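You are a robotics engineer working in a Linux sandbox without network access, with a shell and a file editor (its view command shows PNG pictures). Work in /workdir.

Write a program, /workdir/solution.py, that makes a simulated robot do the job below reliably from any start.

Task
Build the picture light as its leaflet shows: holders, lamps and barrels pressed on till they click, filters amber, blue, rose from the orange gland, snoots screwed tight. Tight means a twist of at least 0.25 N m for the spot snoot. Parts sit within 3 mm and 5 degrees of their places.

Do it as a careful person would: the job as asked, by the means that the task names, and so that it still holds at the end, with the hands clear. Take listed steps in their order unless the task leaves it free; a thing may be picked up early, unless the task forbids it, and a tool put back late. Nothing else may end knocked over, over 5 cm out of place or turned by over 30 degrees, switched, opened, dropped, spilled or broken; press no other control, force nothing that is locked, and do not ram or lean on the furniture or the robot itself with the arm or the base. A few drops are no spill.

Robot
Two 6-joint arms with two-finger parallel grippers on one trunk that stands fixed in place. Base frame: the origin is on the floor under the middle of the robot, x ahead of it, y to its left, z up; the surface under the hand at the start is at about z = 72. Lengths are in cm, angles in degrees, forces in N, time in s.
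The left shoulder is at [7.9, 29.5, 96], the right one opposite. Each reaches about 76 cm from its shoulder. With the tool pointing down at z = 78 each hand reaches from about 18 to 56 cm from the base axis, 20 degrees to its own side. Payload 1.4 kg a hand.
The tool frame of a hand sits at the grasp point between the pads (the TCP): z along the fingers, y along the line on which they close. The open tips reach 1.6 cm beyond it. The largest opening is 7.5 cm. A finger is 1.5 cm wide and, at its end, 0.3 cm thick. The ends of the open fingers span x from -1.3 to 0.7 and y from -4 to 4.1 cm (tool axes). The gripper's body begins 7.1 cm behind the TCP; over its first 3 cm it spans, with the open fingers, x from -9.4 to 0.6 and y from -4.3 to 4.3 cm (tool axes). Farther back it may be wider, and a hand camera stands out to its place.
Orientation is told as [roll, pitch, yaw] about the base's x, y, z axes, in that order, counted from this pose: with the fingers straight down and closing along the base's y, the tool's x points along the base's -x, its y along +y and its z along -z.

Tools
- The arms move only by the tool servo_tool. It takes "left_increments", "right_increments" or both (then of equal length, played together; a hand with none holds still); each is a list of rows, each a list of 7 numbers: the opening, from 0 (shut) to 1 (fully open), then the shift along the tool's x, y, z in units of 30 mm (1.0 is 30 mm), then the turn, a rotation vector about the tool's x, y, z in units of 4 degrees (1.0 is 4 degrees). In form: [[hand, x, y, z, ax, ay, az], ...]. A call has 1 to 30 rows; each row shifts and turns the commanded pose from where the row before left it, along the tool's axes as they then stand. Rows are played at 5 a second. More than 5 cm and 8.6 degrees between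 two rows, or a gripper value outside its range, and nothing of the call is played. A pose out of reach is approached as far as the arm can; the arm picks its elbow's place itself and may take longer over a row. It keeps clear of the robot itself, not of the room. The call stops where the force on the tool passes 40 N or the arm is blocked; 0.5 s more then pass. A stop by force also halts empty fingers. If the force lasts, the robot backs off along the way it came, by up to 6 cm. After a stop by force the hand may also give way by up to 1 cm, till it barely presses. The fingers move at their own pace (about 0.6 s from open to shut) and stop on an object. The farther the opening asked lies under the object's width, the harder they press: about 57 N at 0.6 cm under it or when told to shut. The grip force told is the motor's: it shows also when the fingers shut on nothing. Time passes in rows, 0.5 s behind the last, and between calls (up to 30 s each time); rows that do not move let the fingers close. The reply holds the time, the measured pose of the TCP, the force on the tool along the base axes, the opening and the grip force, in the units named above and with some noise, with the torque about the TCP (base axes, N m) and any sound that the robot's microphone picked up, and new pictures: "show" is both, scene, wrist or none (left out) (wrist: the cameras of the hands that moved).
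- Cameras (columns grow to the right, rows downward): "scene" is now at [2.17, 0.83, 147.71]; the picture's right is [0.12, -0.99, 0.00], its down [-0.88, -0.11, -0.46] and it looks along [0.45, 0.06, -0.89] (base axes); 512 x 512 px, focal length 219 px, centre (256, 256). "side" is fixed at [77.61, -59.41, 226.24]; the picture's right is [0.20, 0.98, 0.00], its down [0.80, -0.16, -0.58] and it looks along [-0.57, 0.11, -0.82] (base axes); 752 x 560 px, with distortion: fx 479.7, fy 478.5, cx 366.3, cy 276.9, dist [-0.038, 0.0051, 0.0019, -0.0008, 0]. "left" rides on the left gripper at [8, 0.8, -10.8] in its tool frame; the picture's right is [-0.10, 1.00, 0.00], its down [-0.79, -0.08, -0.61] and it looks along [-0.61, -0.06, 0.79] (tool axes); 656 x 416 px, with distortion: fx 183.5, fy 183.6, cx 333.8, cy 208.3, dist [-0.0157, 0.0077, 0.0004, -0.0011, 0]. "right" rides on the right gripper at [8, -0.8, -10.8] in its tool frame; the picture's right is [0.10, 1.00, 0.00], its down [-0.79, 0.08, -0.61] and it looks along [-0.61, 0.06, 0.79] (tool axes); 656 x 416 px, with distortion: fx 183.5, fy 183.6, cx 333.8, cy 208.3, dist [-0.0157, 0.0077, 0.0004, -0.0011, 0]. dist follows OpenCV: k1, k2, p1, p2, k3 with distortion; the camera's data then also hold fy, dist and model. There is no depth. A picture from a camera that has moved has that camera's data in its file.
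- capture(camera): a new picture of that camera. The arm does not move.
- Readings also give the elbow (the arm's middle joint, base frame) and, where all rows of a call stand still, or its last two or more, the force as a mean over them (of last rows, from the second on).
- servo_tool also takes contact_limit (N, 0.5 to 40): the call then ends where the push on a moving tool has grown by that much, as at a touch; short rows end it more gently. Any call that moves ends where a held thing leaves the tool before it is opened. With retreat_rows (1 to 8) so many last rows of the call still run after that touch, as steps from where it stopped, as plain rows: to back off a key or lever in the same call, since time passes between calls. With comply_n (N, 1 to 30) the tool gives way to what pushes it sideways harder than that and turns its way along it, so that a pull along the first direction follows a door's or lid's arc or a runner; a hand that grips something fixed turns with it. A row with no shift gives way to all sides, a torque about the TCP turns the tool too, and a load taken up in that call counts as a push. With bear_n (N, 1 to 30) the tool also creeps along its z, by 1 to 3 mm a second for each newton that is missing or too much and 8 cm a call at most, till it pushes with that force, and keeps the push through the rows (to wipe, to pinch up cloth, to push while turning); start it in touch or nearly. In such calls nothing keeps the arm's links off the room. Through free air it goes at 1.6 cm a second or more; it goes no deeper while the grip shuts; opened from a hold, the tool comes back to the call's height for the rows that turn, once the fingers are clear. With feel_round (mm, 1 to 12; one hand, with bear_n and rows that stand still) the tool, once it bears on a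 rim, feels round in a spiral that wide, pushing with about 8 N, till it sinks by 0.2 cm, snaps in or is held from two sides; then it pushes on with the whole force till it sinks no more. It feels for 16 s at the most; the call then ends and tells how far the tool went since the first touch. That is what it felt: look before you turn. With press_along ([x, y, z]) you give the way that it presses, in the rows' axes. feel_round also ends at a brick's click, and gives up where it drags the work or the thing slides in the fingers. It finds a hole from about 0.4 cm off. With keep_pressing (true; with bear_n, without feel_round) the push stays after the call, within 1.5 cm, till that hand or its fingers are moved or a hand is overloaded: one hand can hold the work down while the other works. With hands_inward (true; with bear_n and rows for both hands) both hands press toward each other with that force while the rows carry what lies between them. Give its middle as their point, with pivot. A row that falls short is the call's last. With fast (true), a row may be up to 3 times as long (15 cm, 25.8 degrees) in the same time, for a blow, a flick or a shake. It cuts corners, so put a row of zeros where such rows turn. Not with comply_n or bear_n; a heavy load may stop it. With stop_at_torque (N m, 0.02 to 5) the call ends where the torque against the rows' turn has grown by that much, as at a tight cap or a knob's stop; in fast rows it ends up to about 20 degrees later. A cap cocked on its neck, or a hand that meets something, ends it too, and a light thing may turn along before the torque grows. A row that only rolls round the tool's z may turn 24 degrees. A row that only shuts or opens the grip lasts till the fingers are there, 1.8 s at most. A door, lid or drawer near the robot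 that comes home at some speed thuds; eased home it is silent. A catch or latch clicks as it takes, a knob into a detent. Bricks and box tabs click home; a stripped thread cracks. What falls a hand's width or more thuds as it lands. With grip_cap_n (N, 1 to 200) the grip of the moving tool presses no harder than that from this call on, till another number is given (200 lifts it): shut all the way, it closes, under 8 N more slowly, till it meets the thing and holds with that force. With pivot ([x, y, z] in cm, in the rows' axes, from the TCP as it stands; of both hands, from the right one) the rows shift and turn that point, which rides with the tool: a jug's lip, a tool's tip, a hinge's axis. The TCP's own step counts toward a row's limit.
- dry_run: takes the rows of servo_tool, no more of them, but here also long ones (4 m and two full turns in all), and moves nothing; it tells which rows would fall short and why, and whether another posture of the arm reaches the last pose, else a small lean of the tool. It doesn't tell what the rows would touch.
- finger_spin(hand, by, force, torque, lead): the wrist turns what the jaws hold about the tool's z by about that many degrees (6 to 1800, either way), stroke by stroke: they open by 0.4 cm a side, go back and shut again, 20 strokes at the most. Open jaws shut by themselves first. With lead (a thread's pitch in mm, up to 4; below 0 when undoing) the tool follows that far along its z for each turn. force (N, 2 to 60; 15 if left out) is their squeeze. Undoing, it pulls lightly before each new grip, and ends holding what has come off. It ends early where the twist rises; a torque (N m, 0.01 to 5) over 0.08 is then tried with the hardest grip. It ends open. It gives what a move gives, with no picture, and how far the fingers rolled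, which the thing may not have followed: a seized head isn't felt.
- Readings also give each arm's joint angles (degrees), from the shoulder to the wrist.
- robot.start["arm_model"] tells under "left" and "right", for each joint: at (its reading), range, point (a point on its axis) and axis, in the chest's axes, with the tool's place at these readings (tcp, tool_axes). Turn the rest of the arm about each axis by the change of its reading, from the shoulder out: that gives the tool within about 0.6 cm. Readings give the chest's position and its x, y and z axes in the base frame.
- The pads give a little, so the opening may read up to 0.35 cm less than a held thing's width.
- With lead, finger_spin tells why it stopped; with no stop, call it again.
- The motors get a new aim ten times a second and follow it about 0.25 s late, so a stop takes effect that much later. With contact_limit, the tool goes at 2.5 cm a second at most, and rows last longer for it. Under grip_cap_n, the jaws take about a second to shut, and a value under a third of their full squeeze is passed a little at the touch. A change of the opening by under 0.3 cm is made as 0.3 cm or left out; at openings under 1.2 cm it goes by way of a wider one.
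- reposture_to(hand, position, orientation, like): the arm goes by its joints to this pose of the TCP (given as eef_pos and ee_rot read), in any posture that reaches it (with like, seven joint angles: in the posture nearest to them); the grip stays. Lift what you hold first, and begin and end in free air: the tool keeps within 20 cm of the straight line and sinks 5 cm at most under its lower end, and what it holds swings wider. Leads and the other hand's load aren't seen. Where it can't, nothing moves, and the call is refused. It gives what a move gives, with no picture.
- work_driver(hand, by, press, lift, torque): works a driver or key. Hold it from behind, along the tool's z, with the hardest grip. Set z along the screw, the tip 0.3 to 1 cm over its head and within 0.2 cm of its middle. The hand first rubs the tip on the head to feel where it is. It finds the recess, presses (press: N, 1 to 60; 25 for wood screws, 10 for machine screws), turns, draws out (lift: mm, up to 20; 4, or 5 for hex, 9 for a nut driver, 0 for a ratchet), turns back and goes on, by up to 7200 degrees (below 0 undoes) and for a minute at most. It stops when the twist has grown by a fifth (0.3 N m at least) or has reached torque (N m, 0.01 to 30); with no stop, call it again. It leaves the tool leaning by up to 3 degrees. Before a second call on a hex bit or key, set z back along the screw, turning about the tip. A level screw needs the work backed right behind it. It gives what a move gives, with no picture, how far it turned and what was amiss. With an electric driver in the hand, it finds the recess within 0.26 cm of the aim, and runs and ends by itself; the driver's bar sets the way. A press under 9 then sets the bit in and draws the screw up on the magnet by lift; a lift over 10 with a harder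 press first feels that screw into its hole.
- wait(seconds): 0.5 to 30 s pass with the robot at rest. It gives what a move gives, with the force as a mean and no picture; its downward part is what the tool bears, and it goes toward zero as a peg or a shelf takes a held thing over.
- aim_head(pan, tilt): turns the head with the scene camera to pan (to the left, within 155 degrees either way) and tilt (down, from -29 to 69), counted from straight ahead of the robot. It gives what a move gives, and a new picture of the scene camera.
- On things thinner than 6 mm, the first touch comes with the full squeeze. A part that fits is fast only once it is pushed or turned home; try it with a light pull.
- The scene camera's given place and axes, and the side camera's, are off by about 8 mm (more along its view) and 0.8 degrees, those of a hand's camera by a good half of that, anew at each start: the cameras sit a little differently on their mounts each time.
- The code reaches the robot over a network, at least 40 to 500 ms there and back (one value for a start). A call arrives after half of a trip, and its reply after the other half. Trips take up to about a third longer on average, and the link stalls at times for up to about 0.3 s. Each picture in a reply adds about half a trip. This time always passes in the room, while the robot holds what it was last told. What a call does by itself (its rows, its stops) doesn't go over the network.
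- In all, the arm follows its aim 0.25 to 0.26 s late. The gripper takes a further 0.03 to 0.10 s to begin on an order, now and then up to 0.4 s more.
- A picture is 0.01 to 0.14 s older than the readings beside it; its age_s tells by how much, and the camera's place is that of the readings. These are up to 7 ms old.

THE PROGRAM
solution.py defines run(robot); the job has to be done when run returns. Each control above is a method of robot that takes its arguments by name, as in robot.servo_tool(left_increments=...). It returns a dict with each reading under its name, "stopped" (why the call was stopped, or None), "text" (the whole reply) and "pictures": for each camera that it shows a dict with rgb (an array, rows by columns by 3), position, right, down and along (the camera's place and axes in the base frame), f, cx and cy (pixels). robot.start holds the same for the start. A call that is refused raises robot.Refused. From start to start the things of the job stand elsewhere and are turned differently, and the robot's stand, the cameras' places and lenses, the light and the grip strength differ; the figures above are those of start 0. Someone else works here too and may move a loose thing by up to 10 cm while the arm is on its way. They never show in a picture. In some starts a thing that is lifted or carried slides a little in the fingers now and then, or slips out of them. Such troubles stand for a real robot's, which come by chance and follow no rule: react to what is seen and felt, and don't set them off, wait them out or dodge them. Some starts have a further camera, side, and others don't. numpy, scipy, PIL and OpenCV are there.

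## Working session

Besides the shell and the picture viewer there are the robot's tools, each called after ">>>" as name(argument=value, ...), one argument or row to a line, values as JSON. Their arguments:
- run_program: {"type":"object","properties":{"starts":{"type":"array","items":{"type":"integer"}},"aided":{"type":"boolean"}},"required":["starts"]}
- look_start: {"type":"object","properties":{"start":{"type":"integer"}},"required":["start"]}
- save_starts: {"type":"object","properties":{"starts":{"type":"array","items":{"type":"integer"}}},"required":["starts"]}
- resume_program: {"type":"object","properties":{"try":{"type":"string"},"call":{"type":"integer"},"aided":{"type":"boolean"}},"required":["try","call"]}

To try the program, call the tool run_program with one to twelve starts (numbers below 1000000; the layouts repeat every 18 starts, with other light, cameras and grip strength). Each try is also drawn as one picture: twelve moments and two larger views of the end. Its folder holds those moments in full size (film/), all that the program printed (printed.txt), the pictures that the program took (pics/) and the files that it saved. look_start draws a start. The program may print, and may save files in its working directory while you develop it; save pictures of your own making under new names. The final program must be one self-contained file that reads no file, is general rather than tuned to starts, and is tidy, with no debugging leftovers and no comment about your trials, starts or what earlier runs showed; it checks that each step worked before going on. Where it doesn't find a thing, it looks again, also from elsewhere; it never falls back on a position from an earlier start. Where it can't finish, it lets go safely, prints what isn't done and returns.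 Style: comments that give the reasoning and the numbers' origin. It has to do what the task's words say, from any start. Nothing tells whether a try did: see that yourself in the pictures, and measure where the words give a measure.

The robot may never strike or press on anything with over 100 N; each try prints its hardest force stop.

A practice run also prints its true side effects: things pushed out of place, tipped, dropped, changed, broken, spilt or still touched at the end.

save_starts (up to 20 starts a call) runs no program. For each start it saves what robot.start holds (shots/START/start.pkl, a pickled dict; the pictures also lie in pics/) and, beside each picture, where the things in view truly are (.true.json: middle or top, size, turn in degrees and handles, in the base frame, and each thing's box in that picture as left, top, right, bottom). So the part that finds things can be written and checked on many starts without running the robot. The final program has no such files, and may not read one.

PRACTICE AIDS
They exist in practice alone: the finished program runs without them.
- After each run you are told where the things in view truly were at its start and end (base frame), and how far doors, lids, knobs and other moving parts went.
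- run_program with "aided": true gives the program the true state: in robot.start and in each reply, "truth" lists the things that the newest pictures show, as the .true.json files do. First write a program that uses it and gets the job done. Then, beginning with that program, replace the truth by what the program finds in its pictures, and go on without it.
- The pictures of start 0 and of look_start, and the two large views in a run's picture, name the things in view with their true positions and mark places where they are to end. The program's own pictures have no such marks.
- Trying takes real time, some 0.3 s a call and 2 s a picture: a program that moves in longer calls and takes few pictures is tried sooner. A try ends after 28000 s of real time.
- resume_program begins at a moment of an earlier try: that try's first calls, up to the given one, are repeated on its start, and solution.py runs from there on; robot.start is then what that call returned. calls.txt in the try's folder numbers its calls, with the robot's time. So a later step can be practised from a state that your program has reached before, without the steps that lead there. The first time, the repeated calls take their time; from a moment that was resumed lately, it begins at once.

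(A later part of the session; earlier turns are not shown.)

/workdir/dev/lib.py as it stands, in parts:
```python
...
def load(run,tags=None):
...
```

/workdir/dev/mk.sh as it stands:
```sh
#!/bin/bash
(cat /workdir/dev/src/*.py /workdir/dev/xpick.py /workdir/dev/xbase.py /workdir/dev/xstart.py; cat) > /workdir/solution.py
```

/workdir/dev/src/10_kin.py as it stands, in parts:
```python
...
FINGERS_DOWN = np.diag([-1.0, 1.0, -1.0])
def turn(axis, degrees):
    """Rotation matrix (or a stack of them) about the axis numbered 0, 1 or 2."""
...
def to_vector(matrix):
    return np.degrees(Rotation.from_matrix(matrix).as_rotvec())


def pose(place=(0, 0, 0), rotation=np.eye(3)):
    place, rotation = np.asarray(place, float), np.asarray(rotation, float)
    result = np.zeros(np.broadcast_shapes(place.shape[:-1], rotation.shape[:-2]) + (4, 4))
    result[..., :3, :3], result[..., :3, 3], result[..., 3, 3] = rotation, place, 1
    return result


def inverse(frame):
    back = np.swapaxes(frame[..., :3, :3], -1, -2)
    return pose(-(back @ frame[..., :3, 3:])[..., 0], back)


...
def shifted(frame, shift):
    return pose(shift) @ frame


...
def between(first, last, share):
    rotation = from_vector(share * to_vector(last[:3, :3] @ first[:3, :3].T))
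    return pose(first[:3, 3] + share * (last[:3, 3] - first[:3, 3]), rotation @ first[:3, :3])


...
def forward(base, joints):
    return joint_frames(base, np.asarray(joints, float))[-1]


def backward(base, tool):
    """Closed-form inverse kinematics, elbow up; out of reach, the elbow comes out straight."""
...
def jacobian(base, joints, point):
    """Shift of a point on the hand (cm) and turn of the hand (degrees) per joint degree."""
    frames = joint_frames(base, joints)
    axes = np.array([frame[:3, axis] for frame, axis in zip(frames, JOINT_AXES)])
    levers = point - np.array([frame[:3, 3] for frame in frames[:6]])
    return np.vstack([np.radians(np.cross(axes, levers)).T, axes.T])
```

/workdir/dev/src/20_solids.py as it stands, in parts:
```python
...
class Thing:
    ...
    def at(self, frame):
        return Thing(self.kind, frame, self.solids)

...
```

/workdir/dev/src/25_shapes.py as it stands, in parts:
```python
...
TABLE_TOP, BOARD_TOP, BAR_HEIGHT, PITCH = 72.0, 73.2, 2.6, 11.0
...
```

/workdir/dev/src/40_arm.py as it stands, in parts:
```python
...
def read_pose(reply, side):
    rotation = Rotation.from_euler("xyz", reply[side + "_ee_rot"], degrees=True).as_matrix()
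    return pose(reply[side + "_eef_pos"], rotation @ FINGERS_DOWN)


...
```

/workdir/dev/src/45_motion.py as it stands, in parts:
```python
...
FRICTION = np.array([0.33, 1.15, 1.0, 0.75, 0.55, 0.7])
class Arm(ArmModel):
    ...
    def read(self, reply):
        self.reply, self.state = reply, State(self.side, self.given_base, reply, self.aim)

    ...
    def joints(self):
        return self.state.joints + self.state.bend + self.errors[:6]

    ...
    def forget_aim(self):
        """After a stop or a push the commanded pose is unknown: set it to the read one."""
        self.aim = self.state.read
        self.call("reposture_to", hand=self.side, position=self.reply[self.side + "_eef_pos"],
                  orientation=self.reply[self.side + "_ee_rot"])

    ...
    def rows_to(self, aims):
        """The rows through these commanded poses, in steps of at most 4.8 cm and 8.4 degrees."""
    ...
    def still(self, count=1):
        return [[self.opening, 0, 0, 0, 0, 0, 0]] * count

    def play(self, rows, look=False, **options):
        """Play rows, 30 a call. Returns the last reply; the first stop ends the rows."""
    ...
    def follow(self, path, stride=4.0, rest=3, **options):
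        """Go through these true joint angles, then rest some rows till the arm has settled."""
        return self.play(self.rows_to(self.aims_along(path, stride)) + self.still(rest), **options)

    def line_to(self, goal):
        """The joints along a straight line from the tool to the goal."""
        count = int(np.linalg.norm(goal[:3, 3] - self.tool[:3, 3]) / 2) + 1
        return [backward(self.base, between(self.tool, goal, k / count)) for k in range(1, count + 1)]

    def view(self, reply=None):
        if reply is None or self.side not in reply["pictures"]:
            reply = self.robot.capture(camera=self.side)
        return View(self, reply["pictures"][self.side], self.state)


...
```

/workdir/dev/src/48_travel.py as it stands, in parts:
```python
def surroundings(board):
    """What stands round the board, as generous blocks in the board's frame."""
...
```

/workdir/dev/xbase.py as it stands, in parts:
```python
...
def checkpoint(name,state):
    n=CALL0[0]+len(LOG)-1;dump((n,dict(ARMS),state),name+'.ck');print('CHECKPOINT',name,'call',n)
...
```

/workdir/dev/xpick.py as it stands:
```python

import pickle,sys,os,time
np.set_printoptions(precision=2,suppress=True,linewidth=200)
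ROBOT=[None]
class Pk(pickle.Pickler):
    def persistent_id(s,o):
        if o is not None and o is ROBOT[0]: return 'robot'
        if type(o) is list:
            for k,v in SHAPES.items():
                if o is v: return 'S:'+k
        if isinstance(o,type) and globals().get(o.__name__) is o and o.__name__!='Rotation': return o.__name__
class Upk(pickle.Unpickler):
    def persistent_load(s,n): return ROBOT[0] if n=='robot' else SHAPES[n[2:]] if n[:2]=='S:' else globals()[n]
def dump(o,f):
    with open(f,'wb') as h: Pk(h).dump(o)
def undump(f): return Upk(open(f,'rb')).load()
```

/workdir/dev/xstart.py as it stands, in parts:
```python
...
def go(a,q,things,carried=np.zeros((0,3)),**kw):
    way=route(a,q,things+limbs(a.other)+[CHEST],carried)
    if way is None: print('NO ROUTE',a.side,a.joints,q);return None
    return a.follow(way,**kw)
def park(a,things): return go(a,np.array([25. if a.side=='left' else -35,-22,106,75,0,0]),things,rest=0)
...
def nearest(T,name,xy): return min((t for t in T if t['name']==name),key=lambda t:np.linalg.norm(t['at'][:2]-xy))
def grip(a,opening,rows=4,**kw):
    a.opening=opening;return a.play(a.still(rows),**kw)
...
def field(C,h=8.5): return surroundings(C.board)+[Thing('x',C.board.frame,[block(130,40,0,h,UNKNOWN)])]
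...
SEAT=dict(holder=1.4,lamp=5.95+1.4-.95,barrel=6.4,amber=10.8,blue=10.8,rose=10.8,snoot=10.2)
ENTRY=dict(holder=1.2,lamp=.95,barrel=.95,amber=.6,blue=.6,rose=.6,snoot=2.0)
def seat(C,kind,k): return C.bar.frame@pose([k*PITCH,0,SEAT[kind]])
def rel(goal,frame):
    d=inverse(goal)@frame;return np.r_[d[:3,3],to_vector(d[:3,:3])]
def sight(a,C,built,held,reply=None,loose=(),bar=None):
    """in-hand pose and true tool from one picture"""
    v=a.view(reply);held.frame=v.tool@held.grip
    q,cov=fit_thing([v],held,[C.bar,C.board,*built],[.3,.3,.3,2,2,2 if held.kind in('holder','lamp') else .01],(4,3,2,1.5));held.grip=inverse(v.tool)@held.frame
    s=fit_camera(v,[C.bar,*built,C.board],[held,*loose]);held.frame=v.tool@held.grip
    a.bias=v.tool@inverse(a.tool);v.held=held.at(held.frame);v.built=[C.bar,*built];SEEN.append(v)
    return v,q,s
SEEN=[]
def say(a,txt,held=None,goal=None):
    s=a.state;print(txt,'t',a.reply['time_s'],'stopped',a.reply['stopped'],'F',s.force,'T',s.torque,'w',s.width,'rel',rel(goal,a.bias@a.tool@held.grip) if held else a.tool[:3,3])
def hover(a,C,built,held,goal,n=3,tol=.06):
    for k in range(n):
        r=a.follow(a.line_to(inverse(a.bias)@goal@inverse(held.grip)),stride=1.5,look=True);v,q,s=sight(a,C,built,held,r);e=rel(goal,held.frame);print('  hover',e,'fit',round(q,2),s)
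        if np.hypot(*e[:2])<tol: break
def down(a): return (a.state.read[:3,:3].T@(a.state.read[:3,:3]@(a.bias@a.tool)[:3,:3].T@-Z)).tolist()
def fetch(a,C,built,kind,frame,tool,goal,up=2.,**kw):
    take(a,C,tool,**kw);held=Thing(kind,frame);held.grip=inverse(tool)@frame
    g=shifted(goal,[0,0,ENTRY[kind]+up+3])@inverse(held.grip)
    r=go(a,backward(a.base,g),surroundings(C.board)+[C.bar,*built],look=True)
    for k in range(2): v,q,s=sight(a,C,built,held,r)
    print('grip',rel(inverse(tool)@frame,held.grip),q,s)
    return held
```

```bash
cd /workdir; cat runs/014_start0/out.txt | cut -c1-200 | tail -70
```

```text
take err [-0.46 -0.11 -0.33] width 4.9 56.4
grip [-0.01  0.51  0.03  1.25  0.41 -0.54] 0.9042553191489362 [0.97 0.86]
  hover [ 0.25 -0.14 -0.21 -0.04 -0.   -0.05] fit 0.81 [0.98 0.76]
  hover [-0.   -0.04 -0.03  0.03  0.29 -0.01] fit 0.85 [0.98 0.78]
  hover [ 0.04  0.14 -0.07  0.25 -0.06  0.12] fit 0.82 [0.98 0.73]
  hover [ 0.01  0.15 -0.07  0.31 -0.12 -0.34] fit 0.81 [0.99 0.73]
  hover [ 0.05 -0.14 -0.02 -0.3   0.02  0.25] fit 0.83 [0.99 0.72]
  hover [-0.08  0.1  -0.05  0.19  0.31  0.06] fit 0.83 [0.98 0.76]
CHECKPOINT hover call 39
before t 102.5 stopped None F [ 1.33  0.81 -0.32] T [0.01 0.03 0.06] w 4.9 rel [-0.08  0.1   1.55  0.19  0.31  0.06]
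bear 4 t 104.5 stopped None F [0.25 0.12 1.38] T [0.09 0.04 0.03] w 4.9 rel [-0.4   0.66  1.07  1.39  0.87  0.07]
bear 8 t 106.3 stopped None F [0.57 0.25 7.18] T [ 0.08  0.06 -0.01] w 4.9 rel [-0.38  0.68  1.03  1.39  0.87  0.06]
bear 12 t 108.1 stopped None F [ 1.05  0.49 10.15] T [-0.04  0.04  0.01] w 4.9 rel [-0.32  0.71  0.97  1.28  0.86 -0.07]
bear 16 t 110.0 stopped None F [ 0.78  0.78 14.36] T [-0.18  0.04  0.01] w 4.9 rel [-0.32  0.69  0.93  1.27  0.86 -0.07]
bear 20 t 111.8 stopped None F [ 0.71  0.6  18.03] T [-0.28  0.   -0.02] w 4.9 rel [-0.29  0.73  0.88  1.27  0.86 -0.08]
bear 25 t 113.6 stopped None F [ 0.72  0.66 22.15] T [-0.4   0.03  0.  ] w 4.9 rel [-0.29  0.73  0.84  1.27  0.85 -0.19]
bear 30 t 115.5 stopped None F [-0.17  0.29 26.58] T [-0.48  0.04 -0.01] w 4.9 rel [-0.24  0.65  0.78  1.16  0.85 -0.2 ]
time_s: 115.5
left_eef_pos: [23.83, 38.59, 104.79]
left_ee_rot: [0.1, -20.7, 25.7]
left_contact_force: [0.8, -1.0, -0.2]
left_mean force: [0.66, -0.24, 0.8]
left_torque: [0.0, -0.04, -0.03]
left_width: 7.5
left_grip_force: 0.2
left_joint angles: [-25.5, -23.1, 0.0, 107.1, 75.3, 90.2, 0.2]
left_elbow: [-1.5, 26.4, 120.31]
right_eef_pos: [35.64, -5.78, 81.04]
right_ee_rot: [-2.2, -0.7, 5.5]
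right_contact_force: [0.0, 0.1, 28.3]
right_mean force: [-0.17, 0.29, 26.58]
right_torque: [-0.48, 0.04, -0.01]
right_width: 4.9
right_grip_force: 56.8
right_joint angles: [36.8, 41.2, 0.0, 87.7, 51.5, 92.2, 31.3]
right_elbow: [21.49, -18.4, 115.91]
right joints allow a turn about the tool's z of: [80.0, -150.0]
chest position: [-0.02, 0.0, 96.03]
chest axes: [[1.0, 0.0, 0.0004], [0.0, 1.0, -0.0001], [-0.0004, 0.0001, 1.0]]
head pan, tilt: [7.0, 62.8]
[-0.33  0.7   1.05  1.45  0.59  0.1 ]
forgot t 116.5 stopped None F [-0.1  0.9  3.6] T [-0.05 -0.06  0.02] w 4.9 rel [-0.51  0.72  1.38  1.58  0.75  0.24]
CHECKPOINT in call 47
move [0, 0, 0.5] t 118.2 stopped None F [ 0.03  0.13 -0.11] T [ 0.01  0.04 -0.02] w 4.9 rel [-0.47  0.7   1.4   1.48  0.76  0.23]
move [0, 0, 1.0] t 119.8 stopped None F [-0.8  -0.72 -2.07] T [ 0.   -0.05  0.  ] w 4.9 rel [-0.06  0.1   1.48  0.39 -0.04  0.34]
move [0, 0, -1.0] t 121.4 stopped None F [ 0.16 -0.2  -0.74] T [-0.04  0.02 -0.02] w 4.9 rel [-0.21  0.23  1.5   0.67  0.17  0.35]
move [1, 0, 0] t 123.1 stopped None F [-4.8  -3.19 -0.18] T [ 0.06 -0.03 -0.04] w 4.9 rel [-0.58  1.31  1.91  1.94  1.02 -0.13]
move [1, 0, 0] t 124.7 stopped None F [-5.41 -3.28 -0.33] T [ 0.06 -0.04  0.  ] w 4.9 rel [-0.59  2.48  1.95  2.16  1.16 -0.14]
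move [-2, 0, 0] t 126.4 stopped None F [4.96 2.5  1.26] T [0.05 0.04 0.02] w 4.9 rel [-0.1   1.17  1.37  1.38  0.76  0.19]
```

```bash
cd /workdir; cat >> dev/xstart.py <<'E'
def land(a,held,goal,up=2.,low=0.,off=(0,0),stride=.6,**kw):
    tool=lambda z:backward(a.base,inverse(a.bias)@goal@pose([*off,z])@inverse(held.grip))
    top=tool(ENTRY[held.kind]+up)
    a.follow([top+[1.5,0,0,0,1.5,2]],stride=2,rest=0)
    return a.follow([top,tool(ENTRY[held.kind]+up/2),tool(ENTRY[held.kind]+low)],stride=stride,**kw)
E
dev/mk.sh <<'E'
RESUME='014_start0/hover'
def main(robot,L,R,S):
    C,T,held=S;built=[];a=R;goal=seat(C,'holder',1)
    for k in range(3): land(a,held,goal,low=.3);say(a,'dry',held,goal);print(a.state.lag)
    for k in range(2): land(a,held,goal,low=.3,stride=1.5);say(a,'dry fast',held,goal);print(a.state.lag)
    land(a,held,goal,low=-.15,off=(.2,.25));say(a,'landed',held,goal)
    r=a.play(a.still(5),bear_n=25,feel_round=5,look=True);say(a,'felt',held,goal)
    sight(a,C,built,held,r);print(rel(goal,held.frame));a.forget_aim();say(a,'forgot',held,goal)
    held.frame=goal;built.append(held);checkpoint('in',(C,T,held))
    for d in ([0,0,1.],[0,0,1.],[0,0,1.],[0,0,-3.],[1,0,0],[1,0,0],[1,0,0],[-3,0,0]):
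        a.play(a.rows_to([shifted(a.aim,d)])+a.still(4));say(a,f'move {d}',held,goal)
    grip(a,1);a.follow(a.line_to(shifted(a.tool,[0,0,6])))
    dump(SEEN,'seen.pk')
E
```

```text
(no output)
```

>>> resume_program(
  try="014_start0",
  call=39,
)

```text
start 0: the program ran to its end; ended at 159 s after 24 calls; force stops 0; side effects: none; picture: runs/015_start0/film.png
truly, at the start (base frame, cm): ceiling bar middle [34.9, 5.8, 74.5], turned -89.0 degrees; amber filter middle [19.8, 2.1, 73.9], turned -14.0 degrees; blue filter middle [21.2, -6.7, 73.9], turned 89.0 degrees; rose filter middle [45.9, 1.7, 73.9], turned -91.0 degrees; lamp holder middle [22.2, -23.4, 76.2], turned -104.0 degrees; spot lamp middle [47.1, 29.6, 75.0], turned 62.0 degrees; spot barrel middle [18.5, -14.5, 75.7], turned 82.0 degrees; spot snoot middle [19.5, 43.2, 75.0], turned 11.0 degrees; lamp holder middle [45.6, -9.6, 76.2], turned -64.0 degrees; spot lamp middle [25.7, 22.6, 75.0], turned 7.0 degrees; spot barrel middle [35.8, -20.1, 75.7], turned 172.0 degrees; spot snoot middle [46.1, 18.2, 75.0], turned 43.0 degrees; lamp holder middle [40.8, -38.0, 73.9], turned 178.0 degrees; spot lamp middle [21.7, 16.5, 75.0], turned 169.0 degrees; spot barrel middle [46.1, -23.7, 75.7], turned -113.0 degrees; spot snoot middle [36.0, 36.7, 75.0], turned 105.0 degrees
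truly, at the end (base frame, cm): ceiling bar middle [34.9, 5.8, 74.5], turned -89.0 degrees; amber filter middle [19.8, 2.1, 73.9], turned -14.0 degrees; blue filter middle [21.2, -6.7, 73.9], turned 89.0 degrees; rose filter middle [45.9, 1.7, 73.9], turned -91.0 degrees; lamp holder middle [35.9, -6.7, 78.8], turned -90.0 degrees; spot lamp middle [47.1, 29.6, 75.0], turned 62.0 degrees; spot barrel middle [18.5, -14.5, 75.7], turned 82.0 degrees; spot snoot middle [19.5, 43.2, 75.0], turned 11.0 degrees; lamp holder middle [45.6, -9.6, 76.2], turned -64.0 degrees; spot lamp middle [25.7, 22.6, 75.0], turned 7.0 degrees; spot barrel middle [35.8, -20.1, 75.7], turned 172.0 degrees; spot snoot middle [46.1, 18.2, 75.0], turned 43.0 degrees; lamp holder middle [40.8, -38.0, 73.9], turned 178.0 degrees; spot lamp middle [21.7, 16.5, 75.0], turned 169.0 degrees; spot barrel middle [46.1, -23.7, 75.7], turned -113.0 degrees; spot snoot middle [36.0, 36.7, 75.0], turned 105.0 degrees
```

```bash
cd /workdir; cat runs/015_start0/out.txt | cut -c1-400 | tail -70
```

```text
dry t 106.2 stopped None F [0.32 0.36 1.52] T [-0.02  0.03  0.06] w 4.9 rel [ 0.19  0.05  1.41  0.01 -0.41 -0.35]
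[-0.25  0.99  1.05 -0.87 -0.23 -0.47]
dry t 109.9 stopped None F [-0.01  0.71  1.56] T [0.02 0.04 0.05] w 4.9 rel [ 0.07 -0.01  1.28  0.11 -0.18 -0.11]
[-0.35  1.05  0.67 -0.35 -0.34 -0.57]
dry t 113.8 stopped None F [-0.09  0.87  1.34] T [-0.03  0.09  0.03] w 4.9 rel [ 0.23 -0.07  1.27 -0.1  -0.3  -0.25]
[-0.23  1.08  0.54 -0.48 -0.36 -0.59]
dry fast t 117.1 stopped None F [0.29 0.54 2.3 ] T [ 0.1  -0.01  0.02] w 4.9 rel [ 0.35 -0.34  1.17 -0.6  -0.76 -0.22]
[-0.33  0.84  0.61 -0.95 -0.29 -0.5 ]
dry fast t 120.2 stopped None F [0.15 0.58 1.16] T [-0.01  0.04  0.06] w 4.9 rel [ 0.23 -0.11  1.23 -0.3  -0.42 -0.02]
[-0.26  0.83  0.84 -0.74 -0.37 -0.76]
landed t 123.8 stopped None F [0.4  0.9  3.98] T [-0.08 -0.02  0.06] w 4.9 rel [ 0.35  0.14  1.13 -0.19 -0.41 -0.11]
   | 52 servo_tool the right tool went since the first touch: [-0.05, -0.2, 0.08]
felt t 141.1 stopped None F [-0.38  0.41  8.99] T [-0.09 -0.02  0.01] w 4.9 rel [ 0.62  0.27  1.14 -0.31  2.3  -1.76]
[ 0.36  0.06  1.15 -0.17  2.11 -1.33]
forgot t 142.1 stopped None F [0.1 0.6 1.9] T [-0.02 -0.06  0.03] w 4.9 rel [ 0.1  -0.15  1.19 -0.31  2.13 -0.94]
CHECKPOINT in call 53
move [0, 0, 1.0] t 143.7 stopped None F [-0.39 -0.41 -1.76] T [0.03 0.01 0.01] w 4.9 rel [ 0.34 -0.53  1.24 -1.13  1.68 -0.95]
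move [0, 0, 1.0] t 145.3 stopped None F [-0.23 -0.58 -3.2 ] T [ 0.03 -0.03  0.01] w 4.9 rel [ 0.61 -0.97  1.62 -2.1   1.02 -0.95]
move [0, 0, 1.0] t 147.0 stopped None F [-0.22 -0.07 -2.98] T [0.02 0.   0.03] w 4.9 rel [ 0.53 -0.84  2.68 -2.    1.14 -0.96]
move [0, 0, -3.0] t 148.6 stopped None F [0.78 0.95 0.76] T [-0.03  0.05  0.01] w 4.9 rel [-0.15  0.25  1.98  0.5   2.82 -0.94]
move [1, 0, 0] t 150.3 stopped None F [-4.74 -2.9  -0.51] T [ 0.01 -0.03 -0.03] w 4.9 rel [ 0.08  0.39  1.24 -0.14  2.3  -1.2 ]
move [1, 0, 0] t 151.9 stopped None F [-5.21 -3.01 -0.44] T [ 0.02 -0.03 -0.02] w 4.9 rel [-0.02  1.65  1.36  0.27  2.65 -1.32]
move [1, 0, 0] t 153.8 stopped None F [-5.55 -3.14 -0.51] T [ 0.07 -0.05 -0.04] w 4.9 rel [ 0.03  2.66  1.35  0.3   2.67 -1.22]
move [-3, 0, 0] t 155.4 stopped None F [5.38 2.42 2.61] T [-0.06  0.06  0.06] w 4.9 rel [ 0.28  0.55  1.16  0.11  2.14 -0.71]
```

```bash
cd /workdir; cat >> dev/xstart.py <<'E'
def joint_rows(a,*qs): return a.rows_to([forward(a.given_base,q) for q in qs])
E
dev/mk.sh <<'E'
RESUME='014_start0/hover'
def main(robot,L,R,S):
    C,T,held=S;built=[];a=R;goal=seat(C,'holder',1)
    land(a,held,goal,low=1.5);say(a,'dry',held,goal)
    rng=np.random.default_rng(0);q0=a.state.joints.copy()
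    a.play(joint_rows(a,q0)+a.still(2));print('centred',a.state.joints-q0)
    for name,back,hold,nret in [('b3',3,1,1),('b3 nohold',3,0,1),('b2',2,1,1),('b3 slow',3,1,3),('b4',4,1,2)]:
        print(name)
        for k in range(6):
            before=a.state.joints.copy();t=before.copy();t[3:]=q0[3:]+rng.uniform(-.4,.4,3);m=np.array([0,0,0,1,1,1.])
            end=t+m*FRICTION;st=t-m*back
            a.play(joint_rows(a,st)+a.still(hold)+joint_rows(a,*[st+(end-st)*(j+1)/nret for j in range(nret)])+a.still(2));print('   ',a.state.joints-t,a.reply['time_s'])
    print('single steps of the shoulder')
    for d in (-1.,-1.3,-1.6,-1.9,-2.2,1,1.3,1.6,1.9):
        before=a.state.joints.copy();a.play(joint_rows(a,before+[0,d,0,0,0,0])+a.still(3));print('   ',d,a.state.joints-before)
E
```

```text
(no output)
```

>>> resume_program(
  try="014_start0",
  call=39,
)

```text
start 0: the program ran to its end; ended at 172 s after 42 calls; force stops 0; side effects: light holder0 is still touched; picture: runs/016_start0/film.png
truly, at the start (base frame, cm): ceiling bar middle [34.9, 5.8, 74.5], turned -89.0 degrees; amber filter middle [19.8, 2.1, 73.9], turned -14.0 degrees; blue filter middle [21.2, -6.7, 73.9], turned 89.0 degrees; rose filter middle [45.9, 1.7, 73.9], turned -91.0 degrees; lamp holder middle [22.2, -23.4, 76.2], turned -104.0 degrees; spot lamp middle [47.1, 29.6, 75.0], turned 62.0 degrees; spot barrel middle [18.5, -14.5, 75.7], turned 82.0 degrees; spot snoot middle [19.5, 43.2, 75.0], turned 11.0 degrees; lamp holder middle [45.6, -9.6, 76.2], turned -64.0 degrees; spot lamp middle [25.7, 22.6, 75.0], turned 7.0 degrees; spot barrel middle [35.8, -20.1, 75.7], turned 172.0 degrees; spot snoot middle [46.1, 18.2, 75.0], turned 43.0 degrees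; lamp holder middle [40.8, -38.0, 73.9], turned 178.0 degrees; spot lamp middle [21.7, 16.5, 75.0], turned 169.0 degrees; spot barrel middle [46.1, -23.7, 75.7], turned -113.0 degrees; spot snoot middle [36.0, 36.7, 75.0], turned 105.0 degrees
truly, at the end (base frame, cm): ceiling bar middle [34.9, 5.8, 74.5], turned -89.0 degrees; amber filter middle [19.8, 2.1, 73.9], turned -14.0 degrees; blue filter middle [21.2, -6.7, 73.9], turned 89.0 degrees; rose filter middle [45.9, 1.7, 73.9], turned -91.0 degrees; lamp holder middle [34.8, -6.6, 79.6], turned -89.0 degrees; spot lamp middle [47.1, 29.6, 75.0], turned 62.0 degrees; spot barrel middle [18.5, -14.5, 75.7], turned 82.0 degrees; spot snoot middle [19.5, 43.2, 75.0], turned 11.0 degrees; lamp holder middle [45.6, -9.6, 76.2], turned -64.0 degrees; spot lamp middle [25.7, 22.6, 75.0], turned 7.0 degrees; spot barrel middle [35.8, -20.1, 75.7], turned 172.0 degrees; spot snoot middle [46.1, 18.2, 75.0], turned 43.0 degrees; lamp holder middle [40.8, -38.0, 73.9], turned 178.0 degrees; spot lamp middle [21.7, 16.5, 75.0], turned 169.0 degrees; spot barrel middle [46.1, -23.7, 75.7], turned -113.0 degrees; spot snoot middle [36.0, 36.7, 75.0], turned 105.0 degrees
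```

```bash
cd /workdir; cat runs/016_start0/out.txt | cut -c1-400 | tail -70
```

```text
dry t 106.0 stopped None F [-0.46 -0.26 -2.  ] T [ 0.04 -0.04  0.06] w 4.9 rel [ 0.15 -0.08  2.56 -0.1  -0.37 -0.11]
centred [ 0.11  0.17 -0.2   0.11  0.05  0.09]
b3
    [ 0.11 -0.06  0.1   0.29 -0.26 -0.07] 108.9
    [-0.04 -0.06  0.13 -0.27 -0.13  0.18] 110.6
    [ 0.06  0.01 -0.01  0.02 -0.3  -0.09] 112.2
    [ 0.   -0.02  0.02 -0.11 -0.16 -0.05] 113.9
    [ 0.05  0.04  0.01  0.08 -0.27 -0.  ] 115.5
    [ 0.   -0.07  0.06 -0.09 -0.31  0.06] 117.1
b3 nohold
    [-0.06  0.07 -0.1  -0.25 -0.14  0.12] 118.7
    [-0.01 -0.05  0.09 -0.14 -0.21 -0.06] 120.1
    [ 0.07  0.1  -0.08  0.13 -0.38 -0.01] 121.6
    [ 0.01 -0.09  0.04  0.06 -0.29 -0.03] 123.0
    [ 0.02  0.02  0.   -0.32 -0.17 -0.14] 124.4
    [-0.03 -0.04  0.09 -0.38 -0.15  0.05] 125.9
b2
    [ 0.03  0.01 -0.   -0.26 -0.37 -0.18] 127.5
    [-0.05  0.03  0.01 -0.35 -0.21 -0.04] 129.2
    [-0.04 -0.01 -0.06 -0.34 -0.06  0.05] 130.8
    [-0.01 -0.06  0.18 -0.3  -0.08  0.17] 132.4
    [ 0.09  0.09 -0.13  0.08 -0.28  0.06] 134.0
    [-0.01 -0.   -0.03  0.32 -0.22  0.16] 135.7
b3 slow
    [ 0.01  0.03 -0.03  0.29 -0.32  0.12] 137.7
    [-0.06 -0.01  0.07  0.04 -0.03 -0.09] 139.7
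    [-0.05 -0.08  0.05 -0.17 -0.12  0.32] 141.8
    [ 0.    0.14 -0.16  0.2  -0.26  0.06] 143.8
    [ 0.02 -0.06  0.04  0.2  -0.39  0.09] 145.9
    [-0.07 -0.03  0.09 -0.1  -0.09  0.31] 147.9
b4
    [ 0.08  0.    0.02 -0.36 -0.33  0.07] 149.7
    [-0.05  0.02 -0.05  0.08 -0.18  0.02] 151.6
    [-0.    0.01 -0.    0.08 -0.15  0.12] 153.4
    [ 0.05  0.06 -0.09  0.31 -0.3  -0.06] 155.4
    [-0.03 -0.04  0.1   0.02 -0.18  0.03] 157.3
    [ 0.03 -0.11  0.15 -0.13 -0.2   0.17] 159.2
single steps of the shoulder
    -1.0 [-0.04 -0.02 -0.1  -0.04 -0.1  -0.06]
    -1.3 [ 0.    0.   -0.02  0.07 -0.09 -0.  ]
    -1.6 [ 0.01 -0.04 -0.01 -0.04 -0.05 -0.01]
    -1.9 [-0.1   0.02 -0.07  0.08  0.14  0.01]
    -2.2 [ 0.03 -0.57  0.   -0.1  -0.05 -0.04]
    1 [ 0.04  0.02  0.08 -0.11 -0.    0.06]
    1.3 [-0.07  0.04 -0.01  0.05  0.05 -0.02]
    1.6 [ 0.03  0.66  0.14 -0.03 -0.12 -0.03]
    1.9 [ 0.05  0.83 -0.15  0.13  0.02  0.06]
```

```bash
cd /workdir; python3 - <<'E'
exec(open('/workdir/dev/lib.py').read())
log=pickle.load(open('runs/016_start0/log.pkl','rb'));n,arms,_=undump('runs/014_start0/hover.ck');a=arms['right']
Q=np.array([backward(a.given_base,read_pose(e['rep'],'right')) for e in log[3:34]]);qm=Q.mean(0)
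for e in log[3:34]:
    r=read_pose(e['rep'],'right');q=backward(a.given_base,r);aim=backward(a.given_base,e['aim']['right'])
    J=jacobian(a.given_base,qm,r[:3,3]);d=np.r_[r[:3,3]-forward(a.given_base,qm)[:3,3],to_vector(r[:3,:3]@forward(a.given_base,qm)[:3,:3].T)];w=np.array([100]*3+[12]*3)
    dq=np.linalg.lstsq(J[:,3:]*w[:,None],d*w,rcond=None)[0]
    print(dq,'lag',aim[3:]-qm[3:]-dq,'res',(d-J[:,3:]@dq),e['rep']['right_joint angles'][4:])
E
```

```text
[-0.19 -0.02 -0.04] lag [ 0.22  0.2  -0.02] res [ 0.03 -0.    0.07  0.12  0.25 -0.07] [56.4, 92.5, 31.5]
[ 0.21 -0.29 -0.51] lag [0.68 0.84 0.77] res [ 0.01  0.    0.06 -0.02  0.07 -0.02] [56.8, 93.0, 32.0]
[-0.72  0.19  0.43] lag [1.11 0.79 0.54] res [ 0.01 -0.    0.04  0.08  0.07 -0.03] [55.8, 92.4, 31.0]
[ 0.04  0.08 -0.11] lag [0.83 0.83 0.78] res [ 0.01  0.    0.04 -0.02 -0.   -0.  ] [56.6, 92.7, 31.5]
[ 0.19  0.29 -0.5 ] lag [0.94 0.69 0.74] res [ 0.01  0.    0.04 -0.01 -0.02 -0.  ] [56.7, 92.4, 31.9]
[ 0.33 -0.34  0.15] lag [0.73 0.7  0.67] res [-0.    0.01  0.01 -0.11 -0.06  0.03] [56.8, 93.1, 31.3]
[-0.33  0.29  0.07] lag [0.85 0.73 0.6 ] res [ 0.    0.01  0.03 -0.08 -0.12  0.03] [56.1, 92.5, 31.4]
[-0.5   0.   -0.32] lag [1.12 0.67 0.57] res [ 0.01  0.    0.03 -0.03  0.01  0.  ] [56.0, 92.7, 31.7]
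[-0.43  0.1  -0.  ] lag [0.91 0.77 0.76] res [ 0.    0.    0.03  0.02 -0.01 -0.01] [56.1, 92.6, 31.5]
[ 0.18 -0.18  0.35] lag [0.69 0.82 0.69] res [-0.    0.01 -0.01 -0.13 -0.03  0.04] [56.7, 93.0, 31.1]
[0.42 0.19 0.06] lag [0.75 0.69 0.69] res [ 0.    0.01  0.03 -0.11 -0.1   0.03] [56.9, 92.6, 31.4]
[-0.19  0.1  -0.45] lag [1.12 0.54 0.8 ] res [-0.    0.01  0.02 -0.14 -0.11  0.04] [56.2, 92.7, 32.0]
[-0.12  0.15 -0.13] lag [1.08 0.59 0.62] res [-0.    0.    0.01 -0.06 -0.11  0.02] [56.3, 92.6, 31.6]
[-0.2   0.29  0.15] lag [0.97 0.75 0.83] res [-0.01  0.01  0.   -0.11 -0.13  0.04] [56.2, 92.5, 31.3]
[-0.37  0.09 -0.23] lag [1.04 0.7  0.72] res [-0.01  0.   -0.02 -0.03 -0.05  0.02] [56.0, 92.7, 31.7]
[-0.25 -0.03 -0.11] lag [1.1  0.63 0.65] res [ 0.   -0.    0.02  0.03  0.   -0.01] [56.1, 92.7, 31.6]
[ 0.23 -0.18  0.2 ] lag [0.86 0.69 0.54] res [-0.01 -0.01 -0.02  0.1  -0.04 -0.01] [56.5, 92.8, 31.2]
[-0.15  0.29  0.26] lag [0.6  0.7  0.61] res [-0.01  0.   -0.03 -0.1  -0.08  0.04] [56.2, 92.5, 31.2]
[ 0.17  0.36 -0.23] lag [0.4  0.67 0.51] res [-0.01  0.   -0.02 -0.08 -0.06  0.03] [56.5, 92.4, 31.7]
[ 0.19 -0.3   0.04] lag [0.46 0.75 0.56] res [-0.01  0.   -0.02 -0.11 -0.05  0.04] [56.6, 93.1, 31.4]
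[ 0.39 -0.08 -0.52] lag [0.63 0.6  0.8 ] res [-0.01 -0.   -0.04  0.    0.01  0.01] [56.8, 92.8, 32.0]
[-0.1  -0.28 -0.1 ] lag [0.8  0.77 0.41] res [-0.   -0.01 -0.01  0.11  0.02 -0.03] [56.2, 92.9, 31.6]
[ 0.27 -0.34  0.1 ] lag [0.58 0.91 0.68] res [-0.   -0.   -0.03  0.04  0.12 -0.02] [56.7, 92.9, 31.3]
[-0.02  0.09 -0.1 ] lag [0.56 0.99 0.63] res [ 0.   -0.   -0.01  0.04  0.05 -0.01] [56.3, 92.5, 31.6]
[-0.29 -0.01  0.53] lag [0.75 0.84 0.45] res [ 0.   -0.01 -0.03  0.17  0.1  -0.05] [56.0, 92.5, 30.8]
[-0.26  0.16 -0.  ] lag [0.99 0.93 0.64] res [-0.01 -0.   -0.04  0.05  0.01 -0.01] [56.0, 92.5, 31.5]
[ 0.11 -0.04  0.32] lag [0.61 0.86 0.71] res [-0.   -0.01 -0.03  0.11  0.08 -0.03] [56.5, 92.6, 31.1]
[ 0.52 -0.14  0.22] lag [0.62 0.84 0.62] res [-0.   -0.01 -0.03  0.11  0.09 -0.03] [56.9, 92.7, 31.2]
[ 0.31 -0.14  0.09] lag [0.47 0.89 0.78] res [-0.   -0.   -0.03 -0.    0.08 -0.  ] [56.6, 92.8, 31.3]
[0.06 0.09 0.11] lag [0.65 0.83 0.7 ] res [-0.01 -0.01 -0.04  0.08  0.08 -0.02] [56.4, 92.5, 31.3]
[ 0.47 -0.36  0.28] lag [0.66 0.78 0.54] res [-0.01 -0.01 -0.04  0.08 -0.05 -0.  ] [56.8, 93.0, 31.2]
```

```bash
cd /workdir; cat >> dev/xstart.py <<'E'
LAGS={s:np.array([.33,1.15,1,.8,.75,.65]) for s in('left','right')}
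def true_part(a,held): return a.bias@a.tool@held.grip
def entry_miss(a,held,entry):
    part=true_part(a,held);J=jacobian(a.base,a.joints,part[:3,3]);keyed=held.kind in('holder','lamp')
    e=np.r_[entry[:3,3]-part[:3,3],to_vector(entry[:3,:3]@part[:3,:3].T)[2] if keyed else 0];J=J[[0,1,2,5]]
    dq=np.zeros(6);js=[1,3,4,5] if keyed else [1,3,4];dq[js]=np.linalg.solve(J[:len(js),js],e[:len(js)])
    left=e-J[:,1]*e[2]/J[2,1]
    return dq,left,J
def set_wrist(a,held,entry,tol=.03,tries=10):
    lag=LAGS[a.side]
    for k in range(tries):
        dq,left,J=entry_miss(a,held,entry)
        if np.hypot(*left[:2])<tol*(1+k/8) and abs(left[3])<.7: break
        flat=J[:2]-np.outer(J[:2,1],J[2]/J[2,1]);m=(np.abs(dq)*np.linalg.norm(flat,axis=0)>tol*.6)*np.array([0,0,0,1,1,1.])
        m[5]=abs(left[3])>.6
        way=m*np.where(J[2]>0,-1,1)*np.where(np.abs(J[2])<.04,np.where(J[2]>0,-1,1),1)
        old=backward(a.given_base,a.aim);t=a.state.joints+dq*m
        end=np.where(m>0,t+way*lag,old);st=np.where(m>0,t-way*2.5,old)
        a.play(joint_rows(a,st)+a.still(1)+joint_rows(a,end)+a.still(2));lag+=.35*m*(way*a.state.lag-lag)
    dq,left,J=entry_miss(a,held,entry);print('  wrist',k,left,lag[3:]);return dq
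def drop(a,held,entry,deep=.5):
    dq,left,J=entry_miss(a,held,entry);q=backward(a.given_base,a.aim);q[1]=a.state.joints[1]+dq[1]-deep/J[2,1]+FRICTION[1]
    a.play(a.rows_to([between(a.aim,forward(a.given_base,q),s) for s in(.6,.8,1)])+a.still(3))
def insert(a,C,built,held,goal,off=(0,0)):
    entry=goal@pose([*off,ENTRY[held.kind]]);tool=inverse(a.bias)@entry@inverse(held.grip);q=backward(a.base,tool);J=jacobian(a.base,q,entry[:3,3]);q[1]+=.7/J[2,1]
    up=backward(a.base,shifted(forward(a.base,q),[0,0,2.]));a.follow([up,q],stride=1.,rest=2)
    a.play(joint_rows(a,a.state.joints)+a.still(1));set_wrist(a,held,entry,.08)
    for k in range(2):
        v,q,s=sight(a,C,built,held);print('  sight',round(q,2),s,entry_miss(a,held,entry)[1],rel(entry,held.frame));set_wrist(a,held,entry)
    drop(a,held,entry);say(a,'dropped',held,goal)
    return rel(goal,true_part(a,held))[2]<ENTRY[held.kind]-.25
E
dev/mk.sh <<'E'
RESUME='014_start0/hover'
def main(robot,L,R,S):
    C,T,held=S;built=[];a=R;goal=seat(C,'holder',1)
    for off in [(0,0),(.1,0),(-.1,0),(0,.1),(0,-.1),(0,0)]:
        print(off,insert(a,C,built,held,goal,off))
    checkpoint('dropped',(C,T,held))
    for F in (5,10,15,20,25,30):
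        r=a.play(a.still(6),bear_n=F,look=F==30);say(a,f'bear {F}',held,goal)
    sight(a,C,built,held,r);print(rel(goal,held.frame));a.forget_aim();say(a,'forgot',held,goal)
    held.frame=goal;built.append(held);checkpoint('in',(C,T,held))
    for d in ([0,0,1.],[0,0,1.],[0,0,1.],[0,0,-3.],[1,0,0],[1,0,0],[1,0,0],[-3,0,0]):
        a.play(a.rows_to([shifted(a.aim,d)])+a.still(4));say(a,f'move {d}',held,goal)
    grip(a,1);a.follow(a.line_to(shifted(a.tool,[0,0,6])))
    dump(SEEN,'seen.pk')
E
```

```text
(no output)
```

>>> resume_program(
  try="014_start0",
  call=39,
)

```text
start 0: the program ran to its end; ended at 285 s after 119 calls; force stops 0; side effects: none; picture: runs/017_start0/film.png
truly, at the start (base frame, cm): ceiling bar middle [34.9, 5.8, 74.5], turned -89.0 degrees; amber filter middle [19.8, 2.1, 73.9], turned -14.0 degrees; blue filter middle [21.2, -6.7, 73.9], turned 89.0 degrees; rose filter middle [45.9, 1.7, 73.9], turned -91.0 degrees; lamp holder middle [22.2, -23.4, 76.2], turned -104.0 degrees; spot lamp middle [47.1, 29.6, 75.0], turned 62.0 degrees; spot barrel middle [18.5, -14.5, 75.7], turned 82.0 degrees; spot snoot middle [19.5, 43.2, 75.0], turned 11.0 degrees; lamp holder middle [45.6, -9.6, 76.2], turned -64.0 degrees; spot lamp middle [25.7, 22.6, 75.0], turned 7.0 degrees; spot barrel middle [35.8, -20.1, 75.7], turned 172.0 degrees; spot snoot middle [46.1, 18.2, 75.0], turned 43.0 degrees; lamp holder middle [40.8, -38.0, 73.9], turned 178.0 degrees; spot lamp middle [21.7, 16.5, 75.0], turned 169.0 degrees; spot barrel middle [46.1, -23.7, 75.7], turned -113.0 degrees; spot snoot middle [36.0, 36.7, 75.0], turned 105.0 degrees
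truly, at the end (base frame, cm): ceiling bar middle [34.9, 5.8, 74.5], turned -89.0 degrees; amber filter middle [19.8, 2.1, 73.9], turned -14.0 degrees; blue filter middle [21.2, -6.7, 73.9], turned 89.0 degrees; rose filter middle [45.9, 1.7, 73.9], turned -91.0 degrees; lamp holder middle [35.3, -6.1, 77.7], turned -88.0 degrees; spot lamp middle [47.1, 29.6, 75.0], turned 62.0 degrees; spot barrel middle [18.5, -14.5, 75.7], turned 82.0 degrees; spot snoot middle [19.5, 43.2, 75.0], turned 11.0 degrees; lamp holder middle [45.6, -9.6, 76.2], turned -64.0 degrees; spot lamp middle [25.7, 22.6, 75.0], turned 7.0 degrees; spot barrel middle [35.8, -20.1, 75.7], turned 172.0 degrees; spot snoot middle [46.1, 18.2, 75.0], turned 43.0 degrees; lamp holder middle [40.8, -38.0, 73.9], turned 178.0 degrees; spot lamp middle [21.7, 16.5, 75.0], turned 169.0 degrees; spot barrel middle [46.1, -23.7, 75.7], turned -113.0 degrees; spot snoot middle [36.0, 36.7, 75.0], turned 105.0 degrees
```

```bash
cd /workdir; cat runs/017_start0/out.txt | cut -c1-400 | tail -70
```

```text
  wrist 0 [ 0.    0.02  0.   -0.13] [0.8  0.75 0.65]
  sight 0.8 [0.99 0.74] [-0.07  0.07  0.    0.07] [-0.04  0.22  0.34  0.85  0.2  -0.06]
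  wrist 2 [0.   0.02 0.   0.07] [0.8  0.67 0.65]
  sight 0.77 [0.99 0.74] [-0.03  0.05  0.    0.2 ] [-0.06  0.17  0.33  0.64  0.19 -0.19]
  wrist 9 [-0.   -0.03  0.    0.33] [0.65 0.59 0.65]
dropped t 127.8 stopped None F [-1.91 -1.76  2.28] T [-0.02 -0.02  0.  ] w 4.9 rel [ 0.06  0.13  0.87  0.24 -0.15 -0.32]
(0, 0) True
  wrist 4 [-0.06  0.08  0.   -0.28] [0.58 0.66 0.65]
  sight 0.77 [0.97 0.77] [-0.01  0.03  0.   -0.4 ] [-0.07  0.16  0.34  0.87  0.17  0.41]
  wrist 1 [-0.01  0.02  0.   -0.41] [0.58 0.66 0.65]
  sight 0.77 [0.98 0.76] [-0.02  0.02  0.   -0.4 ] [-0.08  0.17  0.33  0.91  0.15  0.41]
  wrist 3 [ 0.03  0.01  0.   -0.4 ] [0.79 0.59 0.65]
dropped t 146.8 stopped None F [-2.74 -1.51  2.11] T [-0.01  0.07 -0.03] w 4.9 rel [ 0.11  0.08  0.94  0.51 -0.15  0.4 ]
(0.1, 0) True
  wrist 0 [-0.    0.02  0.    0.3 ] [0.79 0.59 0.65]
  sight 0.8 [0.99 0.73] [-0.02  0.03  0.    0.17] [-0.1   0.21  0.44  0.6   0.31 -0.17]
  wrist 1 [0.02 0.   0.   0.18] [0.79 0.57 0.65]
  sight 0.78 [0.99 0.74] [ 0.03 -0.01  0.    0.33] [-0.15  0.17  0.45  0.51  0.4  -0.32]
  wrist 7 [-0.03 -0.03  0.    0.33] [0.86 0.45 0.65]
dropped t 165.7 stopped None F [-1.84 -1.29  3.44] T [ 0.08 -0.06  0.02] w 4.9 rel [-0.17  0.13  1.03  0.19 -0.04 -0.32]
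(-0.1, 0) False
  wrist 2 [ 0.03  0.09  0.   -0.08] [0.94 0.45 0.65]
  sight 0.82 [0.98 0.74] [ 0.08  0.05  0.   -0.28] [-0.12  0.16  0.58  0.63  1.04  0.29]
  wrist 9 [-0.03  0.02  0.   -0.29] [0.99 0.45 0.65]
  sight 0.81 [0.99 0.73] [-0.    0.04  0.   -0.28] [-0.14  0.25  0.59  0.76  1.17  0.29]
  wrist 9 [-0.06  0.01  0.   -0.16] [0.82 0.49 0.65]
dropped t 206.3 stopped None F [-2.5  -1.34  4.04] T [ 0.02 -0.07  0.02] w 4.9 rel [0.01 0.26 1.11 0.19 0.79 0.16]
(0, 0.1) False
  wrist 1 [ 0.06 -0.05  0.    0.42] [0.85 0.58 0.65]
  sight 0.78 [0.99 0.76] [ 0.04 -0.07  0.    0.46] [-0.21  0.17  0.48  0.47  0.79 -0.45]
  wrist 2 [-0.   -0.03  0.    0.44] [0.84 0.59 0.65]
  sight 0.79 [0.99 0.74] [-0.04  0.03  0.    0.59] [-0.11  0.24  0.46  0.61  0.37 -0.58]
  wrist 3 [ 0.02 -0.01  0.    0.47] [0.78 0.51 0.65]
dropped t 221.8 stopped None F [-1.26 -1.06  1.91] T [-0.02  0.08 -0.01] w 4.9 rel [-0.02  0.06  0.88  0.28 -0.14 -0.45]
(0, -0.1) True
  wrist 1 [ 0.01  0.04  0.   -0.16] [0.8  0.49 0.65]
  sight 0.81 [0.98 0.76] [ 0.08  0.01  0.   -0.34] [-0.16  0.16  0.55  0.41  1.01  0.35]
  wrist 6 [-0.05  0.02  0.   -0.33] [0.73 0.46 0.65]
  sight 0.81 [0.98 0.76] [-0.07 -0.    0.   -0.37] [-0.16  0.28  0.51  0.65  0.95  0.38]
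  wrist 9 [-0.01  0.03  0.   -0.25] [0.88 0.42 0.65]
dropped t 255.7 stopped None F [-1.89 -1.13  2.09] T [ 0.    0.03 -0.04] w 4.9 rel [-0.    0.09  0.91 -0.12  0.43  0.37]
(0, 0) True
CHECKPOINT dropped call 141
bear 5 t 257.6 stopped None F [-1.56 -0.83  3.62] T [-0.01  0.01 -0.01] w 4.9 rel [ 0.    0.07  0.78 -0.11  0.43  0.37]
bear 10 t 259.4 stopped None F [-0.22 -0.02  7.43] T [-0.05 -0.01 -0.05] w 4.9 rel [ 0.    0.11  0.42 -0.19  0.45  0.36]
bear 15 t 261.2 stopped None F [-0.02 -0.28 12.07] T [-0.07  0.07 -0.04] w 4.9 rel [ 0.04  0.12  0.31 -0.19  0.45  0.24]
   | 145 servo_tool heard: snap
bear 20 t 263.1 stopped None F [ 0.14 -0.33 16.33] T [-0.08  0.01 -0.05] w 4.9 rel [-0.05  0.07 -0.18 -0.23  0.66  0.25]
bear 25 t 264.9 stopped None F [-0.42 -0.06 21.35] T [-0.39 -0.12 -0.06] w 4.9 rel [-0.02  0.06 -0.3  -0.35  0.65  0.12]
bear 30 t 266.8 stopped None F [-1.98 -0.85 27.08] T [-0.47 -0.25 -0.03] w 4.9 rel [-0.03  0.05 -0.35 -0.35  0.65  0.13]
[ 0.01  0.18  0.04  1.2   0.68 -0.31]
forgot t 267.9 stopped None F [0.  0.1 3.6] T [-0.23 -0.15  0.02] w 4.9 rel [-0.05  0.19  0.29  1.17  0.8  -0.15]
CHECKPOINT in call 148
move [0, 0, 1.0] t 269.5 stopped None F [-0.46  0.26 -2.71] T [ 0.03  0.   -0.01] w 4.9 rel [-0.01  0.06  0.31  0.97  0.69 -0.14]
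move [0, 0, 1.0] t 271.2 stopped None F [-1.67 -0.56 -6.77] T [0.08 0.01 0.  ] w 4.9 rel [ 0.05  0.04  0.34  0.95  0.55 -0.13]
move [0, 0, 1.0] t 272.8 stopped None F [-2.38 -0.56 -9.18] T [ 0.04 -0.11  0.01] w 4.9 rel [ 0.06  0.09  0.46  0.85  0.55 -0.15]
move [0, 0, -3.0] t 274.5 stopped None F [0.61 1.03 0.51] T [-0.05  0.02 -0.01] w 4.9 rel [-0.05  0.16  0.32  1.29  0.69 -0.12]
move [1, 0, 0] t 276.1 stopped None F [-6.58 -3.09  0.21] T [-0.01 -0.08 -0.02] w 4.9 rel [-0.1   0.13  0.33  0.61  0.36 -0.08]
move [1, 0, 0] t 277.8 stopped None F [-8.28 -3.37  0.14] T [-0.04 -0.11 -0.07] w 4.9 rel [-0.08  0.14  0.36 -1.17  0.42  0.06]
move [1, 0, 0] t 279.4 stopped None F [-9.47 -3.41  0.32] T [ 0.09 -0.19 -0.06] w 4.9 rel [-0.1   0.27  0.46 -2.73  0.31  0.21]
move [-3, 0, 0] t 281.1 stopped None F [4.91 2.88 3.02] T [0.02 0.02 0.1 ] w 4.9 rel [-0.08  0.19  0.38  0.15  1.32  0.18]
```

```bash
cd /workdir; cat >> dev/xstart.py <<'E'
def grasp_at(at,h,H,phi,depth):
    Rm=turn(2,H)@turn(1,-phi)@FINGERS_DOWN;return pose(np.r_[at[:2],BOARD_TOP+h]-Rm@[-.4,0,depth],Rm)
def take(a,C,goal,up=9,**kw):
    pre=goal@pose([0,0,-5]);go(a,backward(a.base,shifted(pre,[0,0,4])),surroundings(C.board),rest=0)
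    a.follow([backward(a.base,pre)]+[backward(a.base,goal@pose([0,0,z])) for z in(-2.5,0)],stride=1.);e=rel(goal,a.tool);r=grip(a,0,look=True,**kw);v=a.view(r);print('take err',e,'width',a.state.width,a.state.grip)
    r=a.follow(a.line_to(shifted(goal,[0,0,up])),stride=2.,look=True);return v,a.view(r)
def press(a,held,goal,forces=(5,10,15,20,25,30,35,40)):
    for F in forces:
        r=a.play(a.still(6),bear_n=F,press_along=down(a));say(a,f'bear {F}',held,goal)
        if 'heard' in r['text']: break
    a.forget_aim()
def leave(a,C,wide=1.):
    grip(a,wide);a.follow(a.line_to(a.tool@pose([0,0,-6])),stride=2.,rest=0);park(a,field(C))
E
dev/mk.sh <<'E'
RESUME='017_start0/in'
def main(robot,L,R,S):
    C,T,held=S;SEAT.update(holder=1.5,lamp=6.5,barrel=6.5,amber=10.9,blue=10.9,rose=10.9,snoot=10.3);held.frame=seat(C,'holder',1);built=[held];leave(R,C)
    for a,kind,xy,h,H,phi,depth,yaw_to in [(L,'lamp',(26,23),3.2,36,28,.4,0),(R,'barrel',(36,-20),3.5,20,20,.4,None),(R,'rose',(46,2),1.1,40,15,1.1,None)]:
        t=nearest(T,kind,xy);frame=pose([*t['at'][:2],BOARD_TOP],turn(2,t['yaw'] if kind=='lamp' else -89));goal=seat(C,kind,1)
        held=fetch(a,C,built,kind,frame,grasp_at(t['at'],h,H,phi,depth),goal);checkpoint(kind+'_held',(C,T,held,built))
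        for k in range(5):
            if insert(a,C,built,held,goal): break
        else: break
        press(a,held,goal,(3,6) if kind=='rose' else (5,10,15,20,25,30,35,40));sight(a,C,built,held);print('seen',rel(goal,held.frame))
        held.frame=goal;built.append(held);leave(a,C);checkpoint(kind,(C,T,built))
    dump(SEEN,'seen.pk')
E
```

```text
(no output)
```

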